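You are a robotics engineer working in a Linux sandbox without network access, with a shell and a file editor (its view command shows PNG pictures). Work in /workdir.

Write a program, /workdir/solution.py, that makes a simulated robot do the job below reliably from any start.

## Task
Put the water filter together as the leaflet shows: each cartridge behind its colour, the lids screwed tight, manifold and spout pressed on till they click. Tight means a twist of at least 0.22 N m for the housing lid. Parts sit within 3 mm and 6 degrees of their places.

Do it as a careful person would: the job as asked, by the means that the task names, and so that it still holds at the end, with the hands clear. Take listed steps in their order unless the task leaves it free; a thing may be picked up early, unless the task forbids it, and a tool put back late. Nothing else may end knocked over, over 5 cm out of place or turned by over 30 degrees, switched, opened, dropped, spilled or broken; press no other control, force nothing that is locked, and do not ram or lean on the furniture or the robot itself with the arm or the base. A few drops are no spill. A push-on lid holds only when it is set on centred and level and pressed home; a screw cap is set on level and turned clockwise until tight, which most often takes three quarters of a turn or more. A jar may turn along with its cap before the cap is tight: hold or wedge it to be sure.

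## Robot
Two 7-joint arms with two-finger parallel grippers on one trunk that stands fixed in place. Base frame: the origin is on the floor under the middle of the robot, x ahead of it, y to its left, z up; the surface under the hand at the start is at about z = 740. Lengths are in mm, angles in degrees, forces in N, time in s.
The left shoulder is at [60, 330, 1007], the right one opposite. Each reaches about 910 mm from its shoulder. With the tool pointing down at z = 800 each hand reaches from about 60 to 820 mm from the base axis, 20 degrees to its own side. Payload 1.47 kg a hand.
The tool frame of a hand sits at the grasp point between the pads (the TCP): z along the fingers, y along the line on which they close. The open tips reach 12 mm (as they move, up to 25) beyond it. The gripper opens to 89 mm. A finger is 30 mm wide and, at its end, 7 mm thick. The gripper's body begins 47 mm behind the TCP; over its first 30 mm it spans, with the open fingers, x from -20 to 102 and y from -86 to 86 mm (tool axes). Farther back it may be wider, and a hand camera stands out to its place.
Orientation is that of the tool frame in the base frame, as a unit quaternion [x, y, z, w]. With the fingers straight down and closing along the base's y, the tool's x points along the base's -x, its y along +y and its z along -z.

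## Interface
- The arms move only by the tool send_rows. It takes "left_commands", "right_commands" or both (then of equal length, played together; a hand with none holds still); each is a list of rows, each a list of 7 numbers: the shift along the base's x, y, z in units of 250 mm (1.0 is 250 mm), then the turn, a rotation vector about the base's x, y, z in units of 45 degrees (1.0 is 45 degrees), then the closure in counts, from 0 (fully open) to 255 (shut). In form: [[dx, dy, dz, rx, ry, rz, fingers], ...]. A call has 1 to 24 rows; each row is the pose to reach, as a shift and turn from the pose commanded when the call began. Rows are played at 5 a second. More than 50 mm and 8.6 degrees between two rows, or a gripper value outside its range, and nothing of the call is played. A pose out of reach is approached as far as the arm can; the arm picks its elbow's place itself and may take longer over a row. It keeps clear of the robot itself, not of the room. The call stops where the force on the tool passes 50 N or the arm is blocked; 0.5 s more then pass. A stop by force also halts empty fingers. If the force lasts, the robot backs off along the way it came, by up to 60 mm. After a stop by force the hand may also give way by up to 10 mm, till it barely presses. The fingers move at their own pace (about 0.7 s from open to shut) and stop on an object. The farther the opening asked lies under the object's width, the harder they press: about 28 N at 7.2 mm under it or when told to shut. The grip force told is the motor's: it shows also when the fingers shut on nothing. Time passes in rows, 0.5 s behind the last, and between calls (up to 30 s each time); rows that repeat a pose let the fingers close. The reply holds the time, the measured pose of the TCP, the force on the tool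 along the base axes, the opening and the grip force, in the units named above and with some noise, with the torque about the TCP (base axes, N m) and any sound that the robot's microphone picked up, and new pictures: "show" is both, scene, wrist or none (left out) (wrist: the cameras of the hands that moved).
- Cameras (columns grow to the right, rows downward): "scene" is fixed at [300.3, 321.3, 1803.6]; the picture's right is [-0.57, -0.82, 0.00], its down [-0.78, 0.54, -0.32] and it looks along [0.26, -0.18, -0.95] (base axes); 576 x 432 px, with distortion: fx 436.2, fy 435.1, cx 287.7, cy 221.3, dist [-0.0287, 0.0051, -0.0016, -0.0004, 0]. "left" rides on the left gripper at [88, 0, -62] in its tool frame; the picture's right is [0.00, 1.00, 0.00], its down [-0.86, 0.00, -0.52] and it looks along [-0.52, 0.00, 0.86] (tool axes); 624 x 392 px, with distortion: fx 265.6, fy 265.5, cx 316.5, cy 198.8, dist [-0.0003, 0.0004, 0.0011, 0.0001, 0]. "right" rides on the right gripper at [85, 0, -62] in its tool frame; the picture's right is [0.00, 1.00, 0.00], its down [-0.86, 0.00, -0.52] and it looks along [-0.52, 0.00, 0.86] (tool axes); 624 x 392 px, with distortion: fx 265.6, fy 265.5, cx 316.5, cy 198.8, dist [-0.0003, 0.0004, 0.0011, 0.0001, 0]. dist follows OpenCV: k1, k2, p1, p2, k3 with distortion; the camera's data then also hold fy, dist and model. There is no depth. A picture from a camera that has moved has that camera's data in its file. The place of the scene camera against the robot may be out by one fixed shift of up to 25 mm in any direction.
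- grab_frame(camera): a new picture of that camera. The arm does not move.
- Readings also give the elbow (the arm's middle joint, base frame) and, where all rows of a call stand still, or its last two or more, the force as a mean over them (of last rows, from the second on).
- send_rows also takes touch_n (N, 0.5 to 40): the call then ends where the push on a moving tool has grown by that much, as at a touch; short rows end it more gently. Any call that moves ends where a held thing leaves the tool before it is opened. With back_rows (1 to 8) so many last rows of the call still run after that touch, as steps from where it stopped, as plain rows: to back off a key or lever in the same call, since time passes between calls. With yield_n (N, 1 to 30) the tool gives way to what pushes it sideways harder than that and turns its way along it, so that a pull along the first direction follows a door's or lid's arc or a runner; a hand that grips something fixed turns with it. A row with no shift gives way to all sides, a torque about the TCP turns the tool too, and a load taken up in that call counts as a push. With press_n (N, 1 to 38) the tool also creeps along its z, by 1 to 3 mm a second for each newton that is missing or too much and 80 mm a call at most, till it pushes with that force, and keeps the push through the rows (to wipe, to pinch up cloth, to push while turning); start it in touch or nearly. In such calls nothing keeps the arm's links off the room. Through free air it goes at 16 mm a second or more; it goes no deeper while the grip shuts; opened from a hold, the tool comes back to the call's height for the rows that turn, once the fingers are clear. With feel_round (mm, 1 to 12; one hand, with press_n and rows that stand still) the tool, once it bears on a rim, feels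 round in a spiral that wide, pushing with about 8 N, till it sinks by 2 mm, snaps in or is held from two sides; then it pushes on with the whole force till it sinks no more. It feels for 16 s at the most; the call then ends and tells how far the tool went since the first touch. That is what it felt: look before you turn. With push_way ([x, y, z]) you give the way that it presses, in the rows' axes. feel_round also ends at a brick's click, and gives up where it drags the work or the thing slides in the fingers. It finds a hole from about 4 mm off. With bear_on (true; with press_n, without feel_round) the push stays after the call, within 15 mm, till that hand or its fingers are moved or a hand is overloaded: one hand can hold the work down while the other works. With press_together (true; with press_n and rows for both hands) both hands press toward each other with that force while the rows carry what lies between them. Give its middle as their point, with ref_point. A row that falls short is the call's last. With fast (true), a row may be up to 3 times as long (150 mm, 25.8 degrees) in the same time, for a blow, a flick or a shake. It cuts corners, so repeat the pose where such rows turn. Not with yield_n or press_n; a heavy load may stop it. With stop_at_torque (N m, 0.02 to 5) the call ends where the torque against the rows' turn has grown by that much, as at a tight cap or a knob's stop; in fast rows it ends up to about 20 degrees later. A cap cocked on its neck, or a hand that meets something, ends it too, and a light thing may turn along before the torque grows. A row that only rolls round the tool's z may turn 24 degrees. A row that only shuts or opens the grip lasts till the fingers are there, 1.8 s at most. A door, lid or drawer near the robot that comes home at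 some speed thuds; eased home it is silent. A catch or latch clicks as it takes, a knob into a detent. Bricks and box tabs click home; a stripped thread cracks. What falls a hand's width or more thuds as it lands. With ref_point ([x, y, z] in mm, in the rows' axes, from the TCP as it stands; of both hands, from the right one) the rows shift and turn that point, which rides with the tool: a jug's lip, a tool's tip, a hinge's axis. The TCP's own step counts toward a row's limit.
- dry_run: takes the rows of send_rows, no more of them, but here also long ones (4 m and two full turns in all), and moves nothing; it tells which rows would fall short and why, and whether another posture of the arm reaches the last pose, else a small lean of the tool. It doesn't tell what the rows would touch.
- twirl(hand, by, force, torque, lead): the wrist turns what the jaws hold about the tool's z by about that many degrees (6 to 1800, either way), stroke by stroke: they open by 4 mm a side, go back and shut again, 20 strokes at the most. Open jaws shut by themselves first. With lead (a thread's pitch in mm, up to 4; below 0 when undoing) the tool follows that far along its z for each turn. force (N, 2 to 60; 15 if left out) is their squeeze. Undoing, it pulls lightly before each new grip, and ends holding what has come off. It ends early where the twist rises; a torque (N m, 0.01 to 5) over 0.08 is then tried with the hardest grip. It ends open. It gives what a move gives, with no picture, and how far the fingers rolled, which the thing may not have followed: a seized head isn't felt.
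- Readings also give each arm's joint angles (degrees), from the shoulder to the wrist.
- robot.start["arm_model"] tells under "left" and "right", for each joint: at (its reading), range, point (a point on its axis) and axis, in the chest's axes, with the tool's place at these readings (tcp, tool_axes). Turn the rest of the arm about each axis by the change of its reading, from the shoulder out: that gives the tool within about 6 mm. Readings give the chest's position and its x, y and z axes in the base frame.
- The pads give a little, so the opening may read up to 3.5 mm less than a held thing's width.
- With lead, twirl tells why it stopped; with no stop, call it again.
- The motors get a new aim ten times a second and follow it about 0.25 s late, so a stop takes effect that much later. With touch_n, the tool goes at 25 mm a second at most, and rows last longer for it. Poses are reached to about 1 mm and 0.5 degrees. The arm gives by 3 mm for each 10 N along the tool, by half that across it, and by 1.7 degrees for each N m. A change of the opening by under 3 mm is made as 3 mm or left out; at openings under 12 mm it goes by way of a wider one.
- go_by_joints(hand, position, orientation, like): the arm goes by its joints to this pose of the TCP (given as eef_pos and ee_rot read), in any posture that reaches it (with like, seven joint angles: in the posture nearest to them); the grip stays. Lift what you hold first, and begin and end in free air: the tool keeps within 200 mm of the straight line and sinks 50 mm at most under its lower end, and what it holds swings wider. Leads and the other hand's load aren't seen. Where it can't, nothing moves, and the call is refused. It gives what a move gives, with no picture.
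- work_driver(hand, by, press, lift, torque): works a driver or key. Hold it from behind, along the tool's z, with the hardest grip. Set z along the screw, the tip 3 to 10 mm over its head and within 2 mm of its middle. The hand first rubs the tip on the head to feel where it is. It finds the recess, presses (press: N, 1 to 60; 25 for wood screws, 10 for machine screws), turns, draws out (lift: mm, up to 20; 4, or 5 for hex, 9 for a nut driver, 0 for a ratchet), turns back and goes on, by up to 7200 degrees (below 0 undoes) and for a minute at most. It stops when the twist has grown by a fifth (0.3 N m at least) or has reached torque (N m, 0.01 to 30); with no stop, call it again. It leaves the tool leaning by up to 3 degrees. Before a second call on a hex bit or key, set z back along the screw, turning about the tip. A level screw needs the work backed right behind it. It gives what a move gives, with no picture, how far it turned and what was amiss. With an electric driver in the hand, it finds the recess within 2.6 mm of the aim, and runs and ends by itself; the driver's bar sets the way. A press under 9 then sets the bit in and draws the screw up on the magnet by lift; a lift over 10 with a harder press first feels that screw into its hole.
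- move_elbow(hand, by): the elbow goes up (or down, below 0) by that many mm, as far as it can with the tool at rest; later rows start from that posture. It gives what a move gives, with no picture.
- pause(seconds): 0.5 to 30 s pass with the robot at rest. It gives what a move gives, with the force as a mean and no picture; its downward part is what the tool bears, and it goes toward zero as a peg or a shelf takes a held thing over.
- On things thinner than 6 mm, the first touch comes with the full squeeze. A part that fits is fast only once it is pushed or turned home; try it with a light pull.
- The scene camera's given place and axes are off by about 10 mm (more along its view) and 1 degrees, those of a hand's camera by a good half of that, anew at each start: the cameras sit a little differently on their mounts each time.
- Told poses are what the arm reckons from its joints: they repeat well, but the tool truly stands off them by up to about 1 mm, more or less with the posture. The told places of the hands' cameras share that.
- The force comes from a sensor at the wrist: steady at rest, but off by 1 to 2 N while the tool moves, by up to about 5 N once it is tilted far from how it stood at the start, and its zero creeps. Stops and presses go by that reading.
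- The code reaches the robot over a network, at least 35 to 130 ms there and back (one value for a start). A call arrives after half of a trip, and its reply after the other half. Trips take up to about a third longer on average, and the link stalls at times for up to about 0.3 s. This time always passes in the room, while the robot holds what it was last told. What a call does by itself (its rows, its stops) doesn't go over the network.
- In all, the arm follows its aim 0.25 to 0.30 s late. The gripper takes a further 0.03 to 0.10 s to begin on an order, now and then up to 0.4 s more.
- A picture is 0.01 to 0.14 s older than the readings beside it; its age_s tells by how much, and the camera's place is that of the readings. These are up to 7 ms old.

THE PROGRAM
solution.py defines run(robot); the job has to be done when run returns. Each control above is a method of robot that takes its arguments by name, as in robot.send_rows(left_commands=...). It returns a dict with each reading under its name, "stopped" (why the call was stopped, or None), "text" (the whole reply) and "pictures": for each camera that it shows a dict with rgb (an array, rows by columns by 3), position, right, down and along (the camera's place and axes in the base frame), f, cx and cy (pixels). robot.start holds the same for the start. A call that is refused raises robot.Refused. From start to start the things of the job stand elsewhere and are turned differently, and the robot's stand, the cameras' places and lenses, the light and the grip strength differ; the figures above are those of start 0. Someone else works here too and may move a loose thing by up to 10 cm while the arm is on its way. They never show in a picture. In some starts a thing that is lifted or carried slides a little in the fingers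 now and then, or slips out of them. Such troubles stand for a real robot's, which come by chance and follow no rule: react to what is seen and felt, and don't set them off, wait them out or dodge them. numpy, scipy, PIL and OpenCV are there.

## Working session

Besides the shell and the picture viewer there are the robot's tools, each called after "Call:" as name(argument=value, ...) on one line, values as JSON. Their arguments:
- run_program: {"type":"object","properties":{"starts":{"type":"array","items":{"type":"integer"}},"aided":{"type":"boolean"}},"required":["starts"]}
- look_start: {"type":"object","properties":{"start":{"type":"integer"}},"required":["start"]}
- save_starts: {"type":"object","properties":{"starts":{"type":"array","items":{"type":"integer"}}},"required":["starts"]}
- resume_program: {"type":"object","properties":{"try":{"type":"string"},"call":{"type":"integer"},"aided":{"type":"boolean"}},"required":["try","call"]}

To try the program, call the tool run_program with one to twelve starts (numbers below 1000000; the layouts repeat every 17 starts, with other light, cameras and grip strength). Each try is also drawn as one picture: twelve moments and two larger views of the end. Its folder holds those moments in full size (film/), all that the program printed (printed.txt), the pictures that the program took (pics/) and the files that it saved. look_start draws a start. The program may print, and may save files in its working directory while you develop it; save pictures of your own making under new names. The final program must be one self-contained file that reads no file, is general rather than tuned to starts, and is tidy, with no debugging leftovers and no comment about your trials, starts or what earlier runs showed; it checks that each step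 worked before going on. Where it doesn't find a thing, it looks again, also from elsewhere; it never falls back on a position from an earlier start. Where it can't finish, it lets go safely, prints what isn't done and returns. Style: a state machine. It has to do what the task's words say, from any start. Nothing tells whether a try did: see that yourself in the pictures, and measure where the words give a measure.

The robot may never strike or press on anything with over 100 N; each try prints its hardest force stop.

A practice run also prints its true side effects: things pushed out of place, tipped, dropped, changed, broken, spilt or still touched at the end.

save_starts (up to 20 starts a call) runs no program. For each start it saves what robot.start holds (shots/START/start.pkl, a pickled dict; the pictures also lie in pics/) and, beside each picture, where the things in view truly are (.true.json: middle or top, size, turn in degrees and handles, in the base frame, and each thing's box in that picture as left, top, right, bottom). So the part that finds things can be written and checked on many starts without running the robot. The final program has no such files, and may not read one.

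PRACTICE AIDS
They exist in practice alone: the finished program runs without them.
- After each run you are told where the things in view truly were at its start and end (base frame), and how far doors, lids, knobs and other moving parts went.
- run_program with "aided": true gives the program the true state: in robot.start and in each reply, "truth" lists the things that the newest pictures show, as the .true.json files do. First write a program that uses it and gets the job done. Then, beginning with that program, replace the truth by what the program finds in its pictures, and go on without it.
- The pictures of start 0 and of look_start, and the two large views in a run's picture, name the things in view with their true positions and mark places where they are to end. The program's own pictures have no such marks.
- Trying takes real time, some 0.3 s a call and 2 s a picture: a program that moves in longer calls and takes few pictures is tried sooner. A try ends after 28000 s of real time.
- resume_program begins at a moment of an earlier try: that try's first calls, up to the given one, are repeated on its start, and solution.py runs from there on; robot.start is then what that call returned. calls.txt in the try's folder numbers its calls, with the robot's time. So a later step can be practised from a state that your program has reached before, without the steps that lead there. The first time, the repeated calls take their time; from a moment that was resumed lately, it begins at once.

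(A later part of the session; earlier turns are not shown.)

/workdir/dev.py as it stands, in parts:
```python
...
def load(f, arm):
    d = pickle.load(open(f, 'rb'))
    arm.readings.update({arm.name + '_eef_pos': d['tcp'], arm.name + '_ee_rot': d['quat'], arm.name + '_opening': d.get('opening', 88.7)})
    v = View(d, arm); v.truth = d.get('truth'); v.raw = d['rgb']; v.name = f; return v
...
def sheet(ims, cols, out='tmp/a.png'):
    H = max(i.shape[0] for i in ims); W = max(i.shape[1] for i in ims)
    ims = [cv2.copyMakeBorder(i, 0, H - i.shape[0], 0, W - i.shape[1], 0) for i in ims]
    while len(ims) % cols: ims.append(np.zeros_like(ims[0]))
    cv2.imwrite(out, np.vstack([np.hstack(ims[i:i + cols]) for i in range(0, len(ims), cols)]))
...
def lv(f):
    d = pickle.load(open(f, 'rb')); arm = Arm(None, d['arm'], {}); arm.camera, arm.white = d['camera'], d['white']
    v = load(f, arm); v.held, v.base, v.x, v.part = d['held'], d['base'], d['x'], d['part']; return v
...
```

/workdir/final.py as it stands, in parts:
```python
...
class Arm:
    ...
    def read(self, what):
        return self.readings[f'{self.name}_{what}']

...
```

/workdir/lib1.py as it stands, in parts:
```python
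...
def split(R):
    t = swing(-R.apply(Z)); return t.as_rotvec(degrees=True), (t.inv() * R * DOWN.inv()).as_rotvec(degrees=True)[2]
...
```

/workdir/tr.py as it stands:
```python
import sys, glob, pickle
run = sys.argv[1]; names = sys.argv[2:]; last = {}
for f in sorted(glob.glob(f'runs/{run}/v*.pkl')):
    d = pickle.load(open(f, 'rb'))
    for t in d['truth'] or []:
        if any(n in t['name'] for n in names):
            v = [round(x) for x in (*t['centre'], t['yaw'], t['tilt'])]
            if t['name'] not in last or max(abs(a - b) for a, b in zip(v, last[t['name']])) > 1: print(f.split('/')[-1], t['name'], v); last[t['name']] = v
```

```bash
cd /workdir; for d in runs/083_start*; do echo "== ${d#runs/}: drops $(grep -c DROPPED $d/log.txt) gaveup $(grep -c 'GAVE UP' $d/log.txt) $(grep TROUBLE $d/log.txt | sed -E 's/ +TROUBLE //; s/ (left|right) \[.*//' | sort | uniq -c | sort -rn | awk '{$1=$1};1' | tr '\n' ';' | cut -c1-220)"; done; for s in 83 87 92 86; do echo "=== $s"; sed -n '/DROPPED/,$p' runs/083_start$s/log.txt | grep -E "^#|TROUBLE|DROPPED|GAVE|loose" | sed -E 's/^#([0-9]+) [0-9]+s /\1:/; s/ \[[a-z].*//; s/^ +//; s/TROUBLE /!/; s/ (left|right) \[.*//' | grep -v "recover" | cut -c1-70 | tr '\n' '|' | cut -c1-1900; echo; done
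```

```text
== 083_start82: drops 1 gaveup 1 15 it is not where it was seen;1 it slipped out of the fingers;
== 083_start83: drops 3 gaveup 1 6 it slipped out of the fingers;1 it is not where it was seen;
== 083_start84: drops 3 gaveup 0 3 it slipped out of the fingers;1 the fingers did not close on it;
== 083_start85: drops 1 gaveup 0 2 it is not where it was seen;1 it slipped out of the fingers;
== 083_start86: drops 1 gaveup 1 15 it is not where it was seen;1 it slipped out of the fingers;
== 083_start87: drops 3 gaveup 1 9 the fingers did not close on it;5 it slipped out of the fingers;3 the fingers met something on their way down;2 it is not where it was seen;
== 083_start88: drops 1 gaveup 0 2 it slipped out of the fingers;
== 083_start89: drops 3 gaveup 0 3 it slipped out of the fingers;
== 083_start90: drops 3 gaveup 0 3 it slipped out of the fingers;1 it is not where it was seen;
== 083_start91: drops 3 gaveup 0 3 it slipped out of the fingers;
== 083_start92: drops 3 gaveup 1 9 the arm did not get through;3 it slipped out of the fingers;
== 083_start93: drops 1 gaveup 1 14 it is not where it was seen;1 it slipped out of the fingers;
=== 83
DROPPED at [575.7 300.7 960.4] 9 12|!it slipped out of the fingers|86:seek|loose [([596.0, 348.0, 780.0], 99, 'err [-0.1  0.1 -0.3] tilt 99.2/99'|106:find|117:pick|131:align|131:put_down|136:find|144:pick|155:align|155:put_down|160:find|168:pick|182:align|182:put_down|187:find|195:pick|209:align|209:put_down|215:find|223:pick|237:align|237:put_down|242:find|250:pick|263:align|263:put_down|269:find|277:pick|290:align|290:put_down|295:find|303:pick|313:align|313:put_down|319:find|327:pick|337:align|337:put_down|343:find|351:pick|364:align|364:put_down|370:find|379:pick|!it slipped out of the fingers|393:seek|loose [([738.0, 309.0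, 758.0], 90, 'err [0.8 0.7 0.1] tilt 89.9/90'), |401:find|412:pick|422:align|422:put_down|427:find|438:pick|451:align|451:put_down|456:find|464:pick|478:align|478:finish|478:put_down|GAVE UP white cartridge on housing 1|484:find|486:pick|!it slipped out of the fingers|500:seek|loose [([632.0, 444.0, 746.0], 0, 'err [-0.2  0.6  0. ] tilt 0.0/0')]|508:find|513:pick|526:align|DROPPED at [595.8 307.  960. ] 5 12|!it slipped out of the fingers|531:seek|loose [([656.0, 109.0, 758.0], 89, 'err [1.9 0.7 0.4] tilt 89.4/90')]|539:find|550:pick|550:drag|561:find|!it is not where it was seen|574:find|582:pick|595:align|595:put_down|601:find|609:pick|620:align|630:set_on|634:check|638:find|642:pick|655:align|DROPPED at [616.2 419.5 959.2] 5 22|!it slipped out of the fingers|660:seek|loose [([628.0, 465.0, 746.0], 0, 'err [-0.4  0.8  0. ] tilt 0.0/0')]|668:find|673:pick|685:align|691:set_on|695:check|699:finish|

=== 87
DROPPED at [522.2 183.4 959.8] 6 10|!it slipped out of the fingers|60:seek|loose []|64:check|68:regrip|!the fingers did not close on it|79:find|79:sweep|91:find|!it is not where it was seen|104:find|104:sweep|116:find|124:pick|138:align|138:put_down|145:find|156:pick|!it slipped out of the fingers|172:seek|loose [([575.0, 121.0, 759.0], 91, 'err [-1.8 -1.3  0.7] tilt 90.9/90'|180:find|191:pick|201:align|201:put_down|206:find|214:pick|227:align|227:put_down|232:find|241:pick|251:align|251:put_down|256:find|265:pick|275:align|275:put_down|!it slipped out of the fingers|278:seek|loose [([604.0, 48.0, 758.0], 90, 'err [-1.3 -1.4  0.6] tilt 89.5/90')|286:find|297:pick|311:align|319:set_on|324:check|328:find|330:pick|343:align|DROPPED at [537.4 140.1 938.3] 12 15|!it slipped out of the fingers|348:seek|loose []|356:find|356:sweep|369:find|379:pick|392:align|392:put_down|397:find|408:pick|422:align|422:put_down|427:find|437:pick|451:align|461:set_on|466:check|470:find|474:pick|484:align|DROPPED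 at [560.6 273.  959.2] 5 22|!it slipped out of the fingers|489:seek|loose [([586.0, 300.0, 763.0], 82, 'err [-0.6 -1.7 -0.1] tilt 82.4/83'|497:find|506:pick|!the fingers did not close on it|520:find|528:pick|!the fingers did not close on it|542:find|550:pick|!the fingers did not close on it|563:find|571:pick|!the fingers did not close on it|581:find|589:pick|!the fingers did not close on it|601:find|609:pick|!the fingers did not close on it|623:find|631:pick|!the fingers did not close on it|644:find|652:pick|663:align|663:put_down|668:find|676:pick|!the fingers met something on their way down|688:find|696:pick|!the fingers met something on their way down|712:find|720:pick|!the fingers met something on their way down|735:find|743:pick|!the fingers did not close on it|759:find|!it is not where it was seen|772:find|780:pick|794:align|794:put_down|799:find|807:pick|821:align|831:set_on|83

=== 92
DROPPED at [573.   56.2 897.8] 24 30|!it slipped out of the fingers|61:seek|loose [([512.0, -163.0, 746.0], 0, 'err [-1.2 -0.2  0.5] tilt 0.0/0'),|72:find|76:pick|89:align|95:set_on|98:screw|101:check|105:find|107:pick|120:align|DROPPED at [ 523.6 -135.5  931.9] 6 17|!it slipped out of the fingers|125:seek|loose [([487.0, 113.0, 786.0], 147, 'err [ 0.5  0.8 -0.5] tilt 146.8/1|133:find|142:pick|156:align|156:put_down|162:find|171:pick|183:align|!the arm did not get through|186:put_down|!the arm did not get through|189:put_down|!the arm did not get through|192:put_down|!the arm did not get through|195:put_down|!the arm did not get through|198:put_down|!the arm did not get through|201:put_down|!the arm did not get through|204:finish|204:put_down|!the arm did not get through|GAVE UP lid on housing 2|211:find|!the arm did not get through|216:find|227:pick|227:drag|236:find|244:pick|257:align|257:put_down|263:find|273:pick|286:align|286:put_down|292:find|302:pick|316:align|316:put_down|321:find|329:pick|343:align|DROPPED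 at [ 541.8 -155.1  908.2] 5 20|!it slipped out of the fingers|348:seek|loose [([471.0, 15.0, 785.0], 146, 'err [-0.4  1.  -1.4] tilt 146.2/14|356:find|365:pick|376:align|376:put_down|383:find|392:pick|405:align|415:set_on|419:screw|421:check|425:regrip|432:screw|435:check|439:finish|

=== 86
DROPPED at [ 616.5 -222.3  880.9] 8 25|!it slipped out of the fingers|219:seek|loose [([532.0, 72.0, 751.0], 71, 'err [-62.9 212.   24.1] tilt 70.6/5|227:find|!it is not where it was seen|244:find|244:sweep|255:find|!it is not where it was seen|269:find|!it is not where it was seen|283:find|283:sweep|291:find|!it is not where it was seen|305:find|!it is not where it was seen|318:find|!it is not where it was seen|331:find|!it is not where it was seen|345:find|345:sweep|353:find|!it is not where it was seen|367:find|!it is not where it was seen|380:find|!it is not where it was seen|394:find|!it is not where it was seen|407:find|407:sweep|415:find|!it is not where it was seen|429:find|!it is not where it was seen|442:find|442:sweep|451:find|!it is not where it was seen|465:find|!it is not where it was seen|473:finish|GAVE UP spout|475:finish|
```

```bash
cd /workdir && sed -n '/^#171 /,/^#216 /p' runs/083_start92/log.txt | grep -v "   >" | cut -c1-230 | head -24; echo; sed -n '/^#106 /,/^#242 /p' runs/083_start83/log.txt | grep -E "tool|err" | cut -c1-170;  echo; tail -22 runs/083_start87/log.txt | cut -c1-150
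```

```text
#171 409s pick [lid on housing 2]
   #172 posture right [146.7, -23.7, -126.8, 160.2, 14.8, -53.5, -23.8]
   tool [ 517.8 -204.3  781.9] lean [ 15. -54.   0.] twist 180 opening 55.9 held [13.   0.  32.6]
#183 437s align [lid on housing 2]
   #184 short .5, 116.7, 90.3, -50.3, -175.1] right_elbow: [230.9, -316.0, 1249.9] right hand out of reach, approached as far as the arm can: row 18 (row 18: joint 7 at its end (1 is at the shoulder); short by 7.0 
   TROUBLE the arm did not get through right [550.  -63.2 945.7] 55.9
#184 441s recover [lid on housing 2]
   #185 short .0, 116.5, 90.0, -51.3, -175.4] right_elbow: [234.1, -319.1, 1247.9] right hand out of reach, approached as far as the arm can: row 1 (row 1: joint 7 at its end (1 is at the shoulder); short by 3.0 mm
   #186 short .0, 118.5, 85.3, -57.4, -175.4] right_elbow: [254.1, -343.9, 1231.7] right hand out of reach, approached as far as the arm can: row 1 (row 1: joint 7 at its end (1 is at the shoulder); short by 18.0 m
#186 443s put_down [lid on housing 2]
   #187 short .9, 118.6, 89.8, -50.9, -175.5] right_elbow: [231.1, -328.9, 1250.1] right hand out of reach, approached as far as the arm can: row 1 (row 1: joint 7 at its end (1 is at the shoulder); short by 15.0 m
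   TROUBLE the arm did not get through right [547.  -73.1 948.2] 55.9
#187 444s recover [lid on housing 2]
   #188 short .5, 118.2, 90.4, -51.1, -176.2] right_elbow: [231.0, -329.0, 1251.1] right hand out of reach, approached as far as the arm can: row 2 (row 2: joint 7 at its end (1 is at the shoulder); short by 7.0 mm
   #189 short .3, 118.5, 90.5, -50.9, -176.1] right_elbow: [230.1, -330.3, 1251.0] right hand out of reach, approached as far as the arm can: row 1 (row 1: joint 7 at its end (1 is at the shoulder); short by 25.0 m
#189 446s put_down [lid on housing 2]
   #190 short .3, 118.5, 90.5, -50.9, -176.1] right_elbow: [230.1, -330.3, 1251.0] right hand out of reach, approached as far as the arm can: row 1 (row 1: joint 7 at its end (1 is at the shoulder); short by 16.0 m
   TROUBLE the arm did not get through right [546.4 -74.4 950.8] 55.9
#190 447s recover [lid on housing 2]
   #191 short .0, 118.9, 90.5, -49.9, -175.4] right_elbow: [225.0, -328.1, 1254.9] right hand out of reach, approached as far as the arm can: row 1 (row 1: joint 7 at its end (1 is at the shoulder); short by 3.0 mm
   #192 short .9, 119.0, 90.7, -50.2, -175.1] right_elbow: [224.1, -328.1, 1254.8] right hand out of reach, approached as far as the arm can: row 1 (row 1: joint 7 at its end (1 is at the shoulder); short by 24.0 m
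#192 448s put_down [lid on housing 2]
   #193 short .9, 119.0, 90.7, -50.2, -175.0] right_elbow: [225.0, -328.0, 1255.0] right hand out of reach, approached as far as the arm can: row 1 (row 1: joint 7 at its end (1 is at the shoulder); short by 17.0 m
   TROUBLE the arm did not get through right [545.5 -75.6 953.6] 55.9

   left [596.3 347.9 779. ] err [ 0.5 -0.1 -0.2] tilt 98.2/99
   tool [592.1 377.8 790.8] lean [0. 0. 0.] twist 93 opening 36.4 held [29.6 -0.  11. ]
   left [707.8 267.2 758.7] err [0.9 1.1 1.3] tilt 89.3/90
   tool [681.3 315.7 774.9] lean [0. 0. 0.] twist 120 opening 36.0 held [55.6 -0.  16.5]
   left [725.9 282.7 758.8] err [0.5 0.1 1.1] tilt 89.6/90
   tool [677.1 313.1 774.7] lean [-4.2 -6.8  0. ] twist 150 opening 36.4 held [54.7 -0.  23.3]
   left [728.  287.1 758.6] err [0.2 0.1 1. ] tilt 89.6/90
   tool [679.1 317.  774.6] lean [-4.2 -6.8  0. ] twist 150 opening 36.0 held [54.5  0.  24. ]
   left [728.9 286.1 758.7] err [0.4 0.4 1. ] tilt 89.7/90
   tool [659.2 329.3 774.7] lean [ 4.2  6.8 -0. ] twist 148 opening 36.4 held [83.4 -0.   3.3]

#767 1773s recover [orange cartridge on housing 3]
   #769 posture left [56.6, 25.2, -73.1, 109.0, 26.9, 65.6, 94.1]
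#772 1788s find [orange cartridge on housing 3]
   left [658.8 277.9 764.4] err [-1.1 -1.5  0.8] tilt 89.4/90
#780 1805s pick [orange cartridge on housing 3]
   tool [576.  247.3 783.1] lean [  5.6 -15.    0. ] twist 29 opening 36.0 held [-79.1  -0.   42.6]
#794 1833s align [orange cartridge on housing 3]
#794 1833s put_down [orange cartridge on housing 3]
#799 1842s find [orange cartridge on housing 3]
   left [638.  351.5 764.1] err [-0.4 -1.2  0.5] tilt 89.5/90
#807 1858s pick [orange cartridge on housing 3]
   tool [557.7 306.2 778.4] lean [ 15.9 -27.8   0. ] twist 32 opening 36.5 held [-71.5   0.   61. ]
#821 1887s align [orange cartridge on housing 3]
   hold [-71.5   0.   61. ] d [0. 0. 0.] [0. 0. 0.] before err [-0.2 -0.5  2.4] tilt 57.2/54 after err [-0.2 -0.5  2.4] tilt 57.2/54 0.55
#831 1905s set_on [orange cartridge on housing 3]
   foot [-0.1 -0.2 68. ]
#833 1908s finish [orange cartridge on housing 3]
#833 1908s put_down [orange cartridge on housing 3]
   > Not done: orange cartridge on housing 3
   GAVE UP orange cartridge on housing 3
#840 1924s finish [orange cartridge on housing 3]
   > The water filter is put together.
```

```bash
cd /workdir && sed -n '/^#489 /,/^#780 /p' runs/083_start87/log.txt | grep -E "tool|err|TROUBLE" | cut -c1-130; python tr.py 083_start86 spout; python tr.py 083_start93 spout;  python tr.py 083_start82 spout; grep DROPPED runs/083_start{82,93}/log.txt; python - <<'E'
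import pickle,glob,collections
n=collections.Counter()
for f in sorted(glob.glob('runs/0[5-8]*/j*.pk')):
    d=pickle.load(open(f,'rb')); r=d['readings']
    j=r.get(d['arm']+'_joint angles')
    if j is not None and j[5]<5: n[f.split('/')[1]]+=1
print({k:(v,open(f'runs/{k}/log.txt').read().count('did not get through')//2) for k,v in n.items()})
from dev import *
ims=[]
for f in sorted(glob.glob('runs/083_start86/v*seek_spout.pkl'))[:2]+sorted(glob.glob('runs/083_start87/v05[01]*_orange.pkl'))[-4:-2]+sorted(glob.glob('runs/083_start93/v*seek_spout.pkl'))[:2]:
    v=lv(f); ims.append(np.ascontiguousarray(v.raw[::-1,::-1,::-1]))
sheet(ims,2)
E
```

```text
   loose [([586.0, 300.0, 763.0], 82, 'err [-0.6 -1.7 -0.1] tilt 82.4/83')]
   left [586.4 299.9 764.1] err [-0.3 -1.7  0.7] tilt 82.4/83
   TROUBLE the fingers did not close on it left [630.9 220.9 793. ] 43.2
   left [594.1 297.1 763.8] err [-0.7 -1.5  0.1] tilt 81.6/82
   TROUBLE the fingers did not close on it left [628.5 215.  791.4] 41.5
   left [591.5 300.5 764.2] err [-1.1 -1.2  1.1] tilt 82.0/82
   TROUBLE the fingers did not close on it left [623.5 211.5 791.9] 40.9
   left [591.6 300.8 764.1] err [-0.9 -1.2  1.2] tilt 81.9/82
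   TROUBLE the fingers did not close on it left [621.  210.1 791.6] 41.2
   left [591.2 300.9 764.2] err [-0.4 -1.4  0.3] tilt 81.8/82
   TROUBLE the fingers did not close on it left [617.1 222.1 793.2] 41.2
   left [584.6 303.1 763.7] err [-1.3 -1.3  0.9] tilt 81.7/82
   TROUBLE the fingers did not close on it left [610.6 217.4 790.3] 41.5
   left [587.8 304.8 764.4] err [-0.5 -1.1  1.2] tilt 82.1/83
   TROUBLE the fingers did not close on it left [604.6 240.3 782.6] 44.1
   left [581.8 302.5 764.3] err [-1.2 -1.   1.1] tilt 82.3/83
   tool [600.7 251.5 787.4] lean [0. 0. 0.] twist 118 opening 36.0 held [-54.1   0.   23.1]
   left [638.4 353.2 764.2] err [-0.2 -1.1  0.5] tilt 86.2/87
   TROUBLE the fingers met something on their way down left [555.8 307.4 800.2] 49.9
   left [639.  353.3 764.2] err [-0.4 -1.4  0.6] tilt 86.1/87
   TROUBLE the fingers met something on their way down left [554.9 311.  793. ] 49.9
   left [639.7 352.9 764.3] err [-0.1 -1.   0.6] tilt 86.2/87
   TROUBLE the fingers met something on their way down left [555.  311.9 788.2] 50.5
   left [641.3 350.6 764.2] err [-0.6 -1.   0.7] tilt 86.0/87
   TROUBLE the fingers did not close on it left [566.8 318.5 786.4] 49.9
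   TROUBLE it is not where it was seen left [567.9 395.3 900.8] 88.4
   left [658.8 277.9 764.4] err [-1.1 -1.5  0.8] tilt 89.4/90
v0004_survey_white.pkl swivel spout [651, -301, 795, -178, 1]
v0221_seek_spout.pkl swivel spout [570, -184, 759, -121, 52]
v0003_survey_white.pkl swivel spout [758, -200, 795, -176, 1]
v0212_seek_spout.pkl swivel spout [568, -37, 748, -20, 93]
v0252_find_spout.pkl swivel spout [526, -57, 716, -104, 97]
v0005_survey_white.pkl swivel spout [608, -314, 795, 176, 1]
v0208_seek_spout.pkl swivel spout [169, -66, 93, 13, 62]
v0307_find_spout.pkl swivel spout [170, -65, 93, 15, 63]
v0359_find_spout.pkl swivel spout [170, -63, 93, 16, 64]
v0404_find_spout.pkl swivel spout [171, -62, 93, 18, 65]
runs/083_start82/log.txt:   DROPPED at [ 545.6 -150.9 1007.3] 18 24
runs/083_start93/log.txt:   DROPPED at [647.4 -64.3 986.2] 14 22
{'054_start31': (1, 0), '054_start34': (1, 0), '054_start36': (1, 0), '054_start38': (1, 0), '055_start42': (1, 7), '056_start42': (2, 1), '060_start48': (1, 0), '060_start51': (1, 0), '060_start53': (1, 0), '060_start55': (1, 0), '068_start67': (30, 15), '074_start74': (3, 0), '083_start84': (1, 0), '083_start85': (1, 0), '083_start88': (2, 0), '083_start91': (2, 0), '083_start92': (18, 8)}
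```

View /workdir/tmp/a.png

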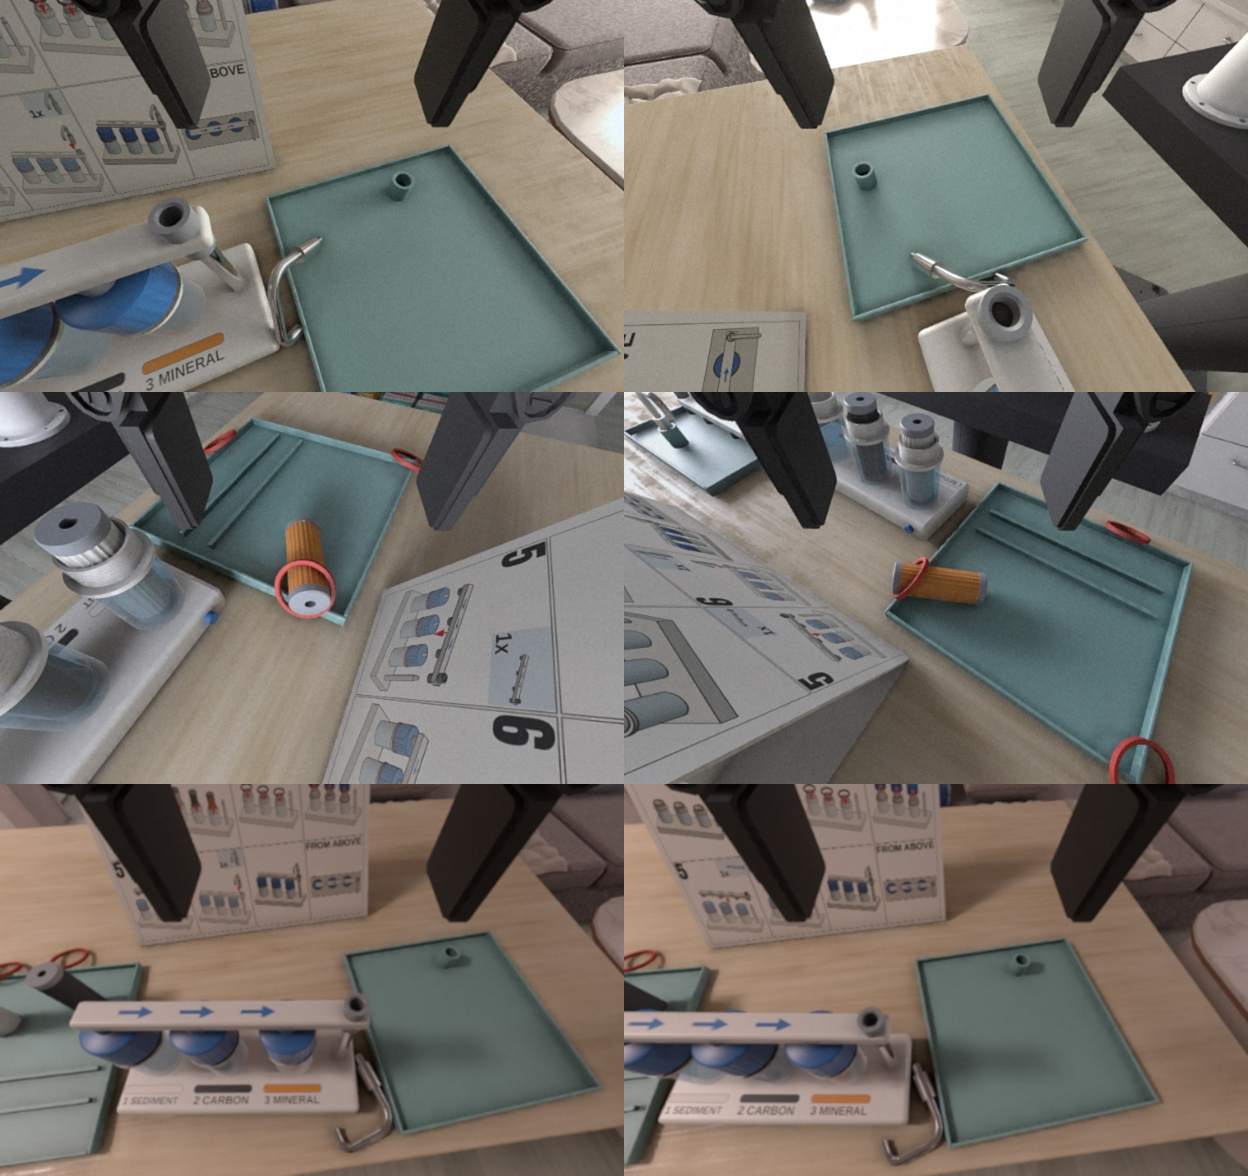

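```bash
cd /workdir && wc -l src/*.py && cat src/a_motion.py
```

```text
  268 src/a_motion.py
  207 src/b_vision.py
   88 src/c_base.py
  598 src/d_parts.py
   58 src/e_plan.py
  863 src/f_job.py
 2082 total
"""Puts the water filter together: cartridges, sealing rings, lids, manifold, spout.

Lengths are in mm, angles in degrees, forces in N. Every part's own frame has its origin in the
middle of its foot and z along its axis.
"""
import collections
import contextlib
import functools
import itertools
import math

import cv2
import numpy as np
from scipy.optimize import least_squares
from scipy.spatial.transform import Rotation

TABLE = 740.0
X, Y, Z = np.eye(3)


class Trouble(Exception):
    """A step did not work."""


# ---------------------------------------------------------------------------------------------
# Geometry
# ---------------------------------------------------------------------------------------------

def norm(v):
    return float(np.linalg.norm(v))


def unit(v):
    return np.asarray(v, float) / max(norm(v), 1e-9)


def turn(vector):
    """Rotation matrix of a rotation vector in degrees."""
    return cv2.Rodrigues(np.radians(np.asarray(vector, float)))[0]


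def turn_vector(matrix):
    return Rotation.from_matrix(matrix).as_rotvec(degrees=True)


def swing(a, b):
    """Rotation vector of the shortest turn from direction a to direction b."""
    axis = np.cross(a, b)
    return unit(axis) * math.degrees(math.atan2(norm(axis), np.dot(a, b)))


def bearing(v):
    return math.degrees(math.atan2(v[1], v[0]))


def heading(angle):
    return np.array([math.cos(math.radians(angle)), math.sin(math.radians(angle)), 0.0])


def wrap(angle):
    return (angle + 180) % 360 - 180


class Pose:
    """A rigid placement; `a @ b` chains two of them, `a @ points` carries points."""

    def __init__(self, p=(0, 0, 0), R=np.eye(3)):
        self.p, self.R = np.array(p, float), R

    def __matmul__(self, other):
        if isinstance(other, Pose):
            return Pose(self @ other.p, self.R @ other.R)
        return np.asarray(other, float) @ self.R.T + self.p

    def __add__(self, shift):
        return Pose(self.p + shift, self.R)

    def inverse(self):
        return Pose(-self.p @ self.R, self.R.T)

    def nudged(self, step):
        """Shifted by step[:3] and turned about its origin by step[3:], in the outer axes."""
        return Pose(self.p + step[:3], turn(step[3:]) @ self.R)

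    def at_height(self, z):
        return Pose([self.p[0], self.p[1], z], self.R)

    @property
    def tilt(self):
        return norm(swing(Z, self.R[:, 2]))


DOWN = np.diag([-1.0, 1.0, -1.0])


def attitude(yaw, lean=(0, 0, 0)):
    """The tool pointing down, turned by yaw and then leaned by a level rotation vector."""
    return turn(lean) @ turn(Z * yaw) @ DOWN


def yaw_and_lean(R):
    lean = swing(Z, -R[:, 2])
    return bearing(turn(-lean) @ -R[:, 0]), lean


# ---------------------------------------------------------------------------------------------
# The robot
# ---------------------------------------------------------------------------------------------

FULLY_OPEN = 88.7
CAMERA = Pose([87, 0, -62], turn(Y * -31.15) @ turn(Z * 90))
TWISTS = (28, 322)
LOOKOUT_HEIGHT = 1070.0


def tip_length(opening):
    """How far the finger tips stand beyond the TCP."""
    return float(np.interp(opening, [0, 5.4, 18.7, 33.3, 47.3, 61.2, 74.8, 88.7],
                           [23.7, 24.3, 24.4, 24.1, 22.7, 20.3, 16.8, 11.6]))


class Arm:
    """One arm with its gripper and its camera.

    Its twist is the tool's yaw as the wrist feels it: counted from the line that leads away from
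    the shoulder, in the sense in which the last joint has room.
    """

    def __init__(self, robot, name, readings):
        self.robot, self.name, self.readings = robot, name, readings
        self.side = 1 if name == 'left' else -1
        self.shoulder = np.array([60.0, 330.0 * self.side, 1007.0])
        self.home = Pose([520, self.shoulder[1], LOOKOUT_HEIGHT], attitude(60 * self.side))
        self.width = FULLY_OPEN
        self.camera = CAMERA
        self.white = np.full(3, 160, np.float32)
        self.clicked = False

    def read(self, what):
        return self.readings[f'{self.name}_{what}']

    @property
    def pose(self):
        return Pose(self.read('eef_pos'), Rotation.from_quat(self.read('ee_rot')).as_matrix())

    @property
    def opening(self):
        return self.read('opening')

    @property
    def force(self):
        return np.array(self.read('ft_force'), float)

    def azimuth(self, point):
        return bearing(point - self.shoulder)

    def yaw_for(self, twist, point):
        return self.azimuth(point) + self.side * twist

    def twist(self, pose):
        return self.side * (yaw_and_lean(pose.R)[0] - self.azimuth(pose.p)) % 360

    def spare_reach(self, pose):
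        """How much farther the wrist could stretch than this pose asks."""
        axis = pose.R[:, 2]
        flange = pose.p - 247 * axis - self.shoulder
        wrist = flange - 76 * unit(flange - axis * np.dot(flange, axis))
        return 648 - norm(wrist)

    def within_reach(self, pose):
        """The pose, drawn toward the shoulder as far as need be."""
        inward = -heading(self.azimuth(pose.p))
        for _ in range(80):
            if self.spare_reach(pose) >= 0:
                break
            pose = pose + inward * 5
        return pose

    def command(self, control, **options):
        try:
            reply = getattr(self.robot, control)(**options)
        except self.robot.Refused as refusal:
            raise Trouble(f'the robot refused a move ({refusal})') from refusal
        self.readings.update(reply)
        self.clicked |= any(sound in str(reply.get('heard')) for sound in ('snap', 'click'))
        return reply

    def send(self, steps, **options):
        """Plays (shift, turn vector) steps, all counted from the pose last commanded."""
        count = int(np.clip(round((FULLY_OPEN - self.width) / 0.347), 0, 255))
        rows = [[float(x) for x in (*np.divide(shift, 250), *np.divide(angle, 45))] + [count]
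                for shift, angle in steps]
        return self.command('send_rows', **{f'{self.name}_commands': rows}, **options)

    def stay(self, rows=1, **options):
        return self.send([(np.zeros(3), np.zeros(3))] * rows, **options)

    def set_width(self, width):
        self.width = width
        self.stay(2)

    def way_to(self, goal, stride):
        """Poses in a straight line from here to a goal, with the wrist rolling the way it has room."""
        start = self.pose
        (yaw, lean), (_, last_lean) = yaw_and_lean(start.R), yaw_and_lean(goal.R)
        twist = self.twist(start)
        twist += 360 * round((self.read('joint angles')[6] + 165 - twist) / 360)
        last_twist = (self.twist(goal) + 10) % 360 - 10
        roll = self.side * (last_twist - twist) + self.azimuth(goal.p) - self.azimuth(start.p)
        count = math.ceil(max(norm(goal.p - start.p) / stride,
                              math.hypot(roll, norm(last_lean - lean)) / 7.5, 1))
        return [Pose(start.p + (goal.p - start.p) * share,
                     attitude(yaw + roll * share, lean + (last_lean - lean) * share))
                for share in np.arange(count + 1) / count]

    def follow(self, way, **options):
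        """Moves through poses, the first being the present one; tells whether it got through."""
        for first in range(0, len(way) - 1, 22):
            start, *leg = way[first:first + 23]
            steps = [(pose.p - start.p, turn_vector(pose.R @ start.R.T)) for pose in leg]
            if self.send(steps, **options)['stopped'] or norm(self.pose.p - leg[-1].p) > 25:
                return False
        return True

    def go(self, goal, stride=40.0, **options):
        return self.follow(self.way_to(goal, stride), **options)

    @property
    def wound(self):
        """Whether the elbow has crept round the arm, which would run the shoulder into its stop."""
        return abs(self.read('joint angles')[2]) > 30

    def unwind(self):
        """Goes home by the joints, in the usual posture."""
        with contextlib.suppress(Trouble):
            self.command('go_by_joints', hand=self.name, position=self.home.p.tolist(),
                         orientation=Rotation.from_matrix(self.home.R).as_quat().tolist(),
                         like=[0, 0, 0, 100, 0, 80, self.twist(self.home) - 165])

    def settle(self, goal, point=np.zeros(3)):
        """Moves to a pose until a point that rides with the tool is closely in its place."""
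        for _ in range(4):
            self.go(goal)
            if norm(self.pose @ point - goal @ point) < 0.4:
                break

    def lower(self, goal, force, stride=2.0):
        """Feels its way to a pose; gives the distance that was left when it met something."""
        for _ in range(3):
            before = self.pose.p
            if self.go(goal, stride, touch_n=force) or norm(self.pose.p - before) < 0.7:
                break
        return norm(goal.p - self.pose.p)

    def press(self):
        """Pushes down until something clicks, steering against side forces; then eases off."""
        start, rest = self.pose.p, self.force
        inward = -heading(self.azimuth(start))
        pushed = np.zeros(3)
        for _ in range(24):
            force = self.force - rest
            if self.clicked or norm(force) > 44 or start[2] - self.pose.p[2] > 12:
                break
            step = force * [0.4, 0.4, 0] + 0.43 * inward - 3 * Z
            pushed += step
            if self.send([(step, np.zeros(3))] * 2)['stopped']:
                return
        self.send([(self.pose.p - start - pushed, np.zeros(3))] * 2)
```

```bash
cd /workdir && cat src/e_plan.py
```

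```text
from src.d_parts import *  # dev


# ---------------------------------------------------------------------------------------------
# Keeping clear
# ---------------------------------------------------------------------------------------------
# An obstacle is an upright block with rounded corners: x, y, yaw, half length, half width, radius, top.

def block(pose, x, y, half_length, half_width, top, radius=0.0):
    return [*(pose @ [x, y, 0])[:2], bearing(pose.R[:, 0]), half_length, half_width, radius, top]


def tray_blocks(tray, rails):
    blocks = [block(tray, 0, 0, 133, 133, TRAY_FLOOR)]
    for side in (133, -133):
        blocks += [block(tray, side, 0, 2, 135, TRAY_RIM), block(tray, 0, side, 135, 2, TRAY_RIM)]
    if rails:
        blocks += [block(tray, 0, y, 114, 2.5, TRAY_FLOOR + 8) for y in (-35, -75)]
    return blocks


def base_blocks(base):
    return ([block(base, 0, -2, 146, 56, TABLE + 34), block(base, RISER_X, AXIS_Y, 0, 0, TABLE + 157, 7)]
            + [block(base, x, AXIS_Y, 0, 0, TABLE + NECK_TOP, 30) for x in SLOTS])


def leaflet_blocks(leaflet):
    return [block(leaflet, 0, 96 + 0.36 * (top - 30), 222, 100, TABLE + top) for top in range(30, 271, 30)]


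def part_blocks(part, pose):
    return [[x, y, 0, 0, 0, radius, z + 1.15 * radius]
            for (x, y, z), radius in zip(pose @ part.bulk[:, :3], part.bulk[:, 3])]


def room(blocks, points):
    """How far the points stay beside all blocks that reach up to them."""
    points = points[points[:, 2] < max(block[6] for block in blocks)]
    if not len(points):
        return 50.0
    if points[:, 2].min() < TABLE - 0.3:
        return 0.0
    high = np.array(blocks)[:, 6] > points[:, 2:] + 0.3
    return float(np.where(high, side_gaps(blocks, points), 50.0).min())


@functools.lru_cache
def gripper_points(opening):
    """Points all over the gripper, in the tool frame."""
    points = []
    for k, piece in enumerate(gripper_pieces(opening)):
        for a, b in itertools.combinations(piece, 2):
            points.append(np.linspace(a, b, 2 + int(norm(a - b) / (4 if k in (0, 3) else 12 if k < 9 else 30))))
    return np.unique(np.vstack(points).round(1), axis=0)


def in_range(arm, tool):
    return arm.spare_reach(tool) >= 0 and TWISTS[0] - 0.5 <= arm.twist(tool) <= TWISTS[1]
```

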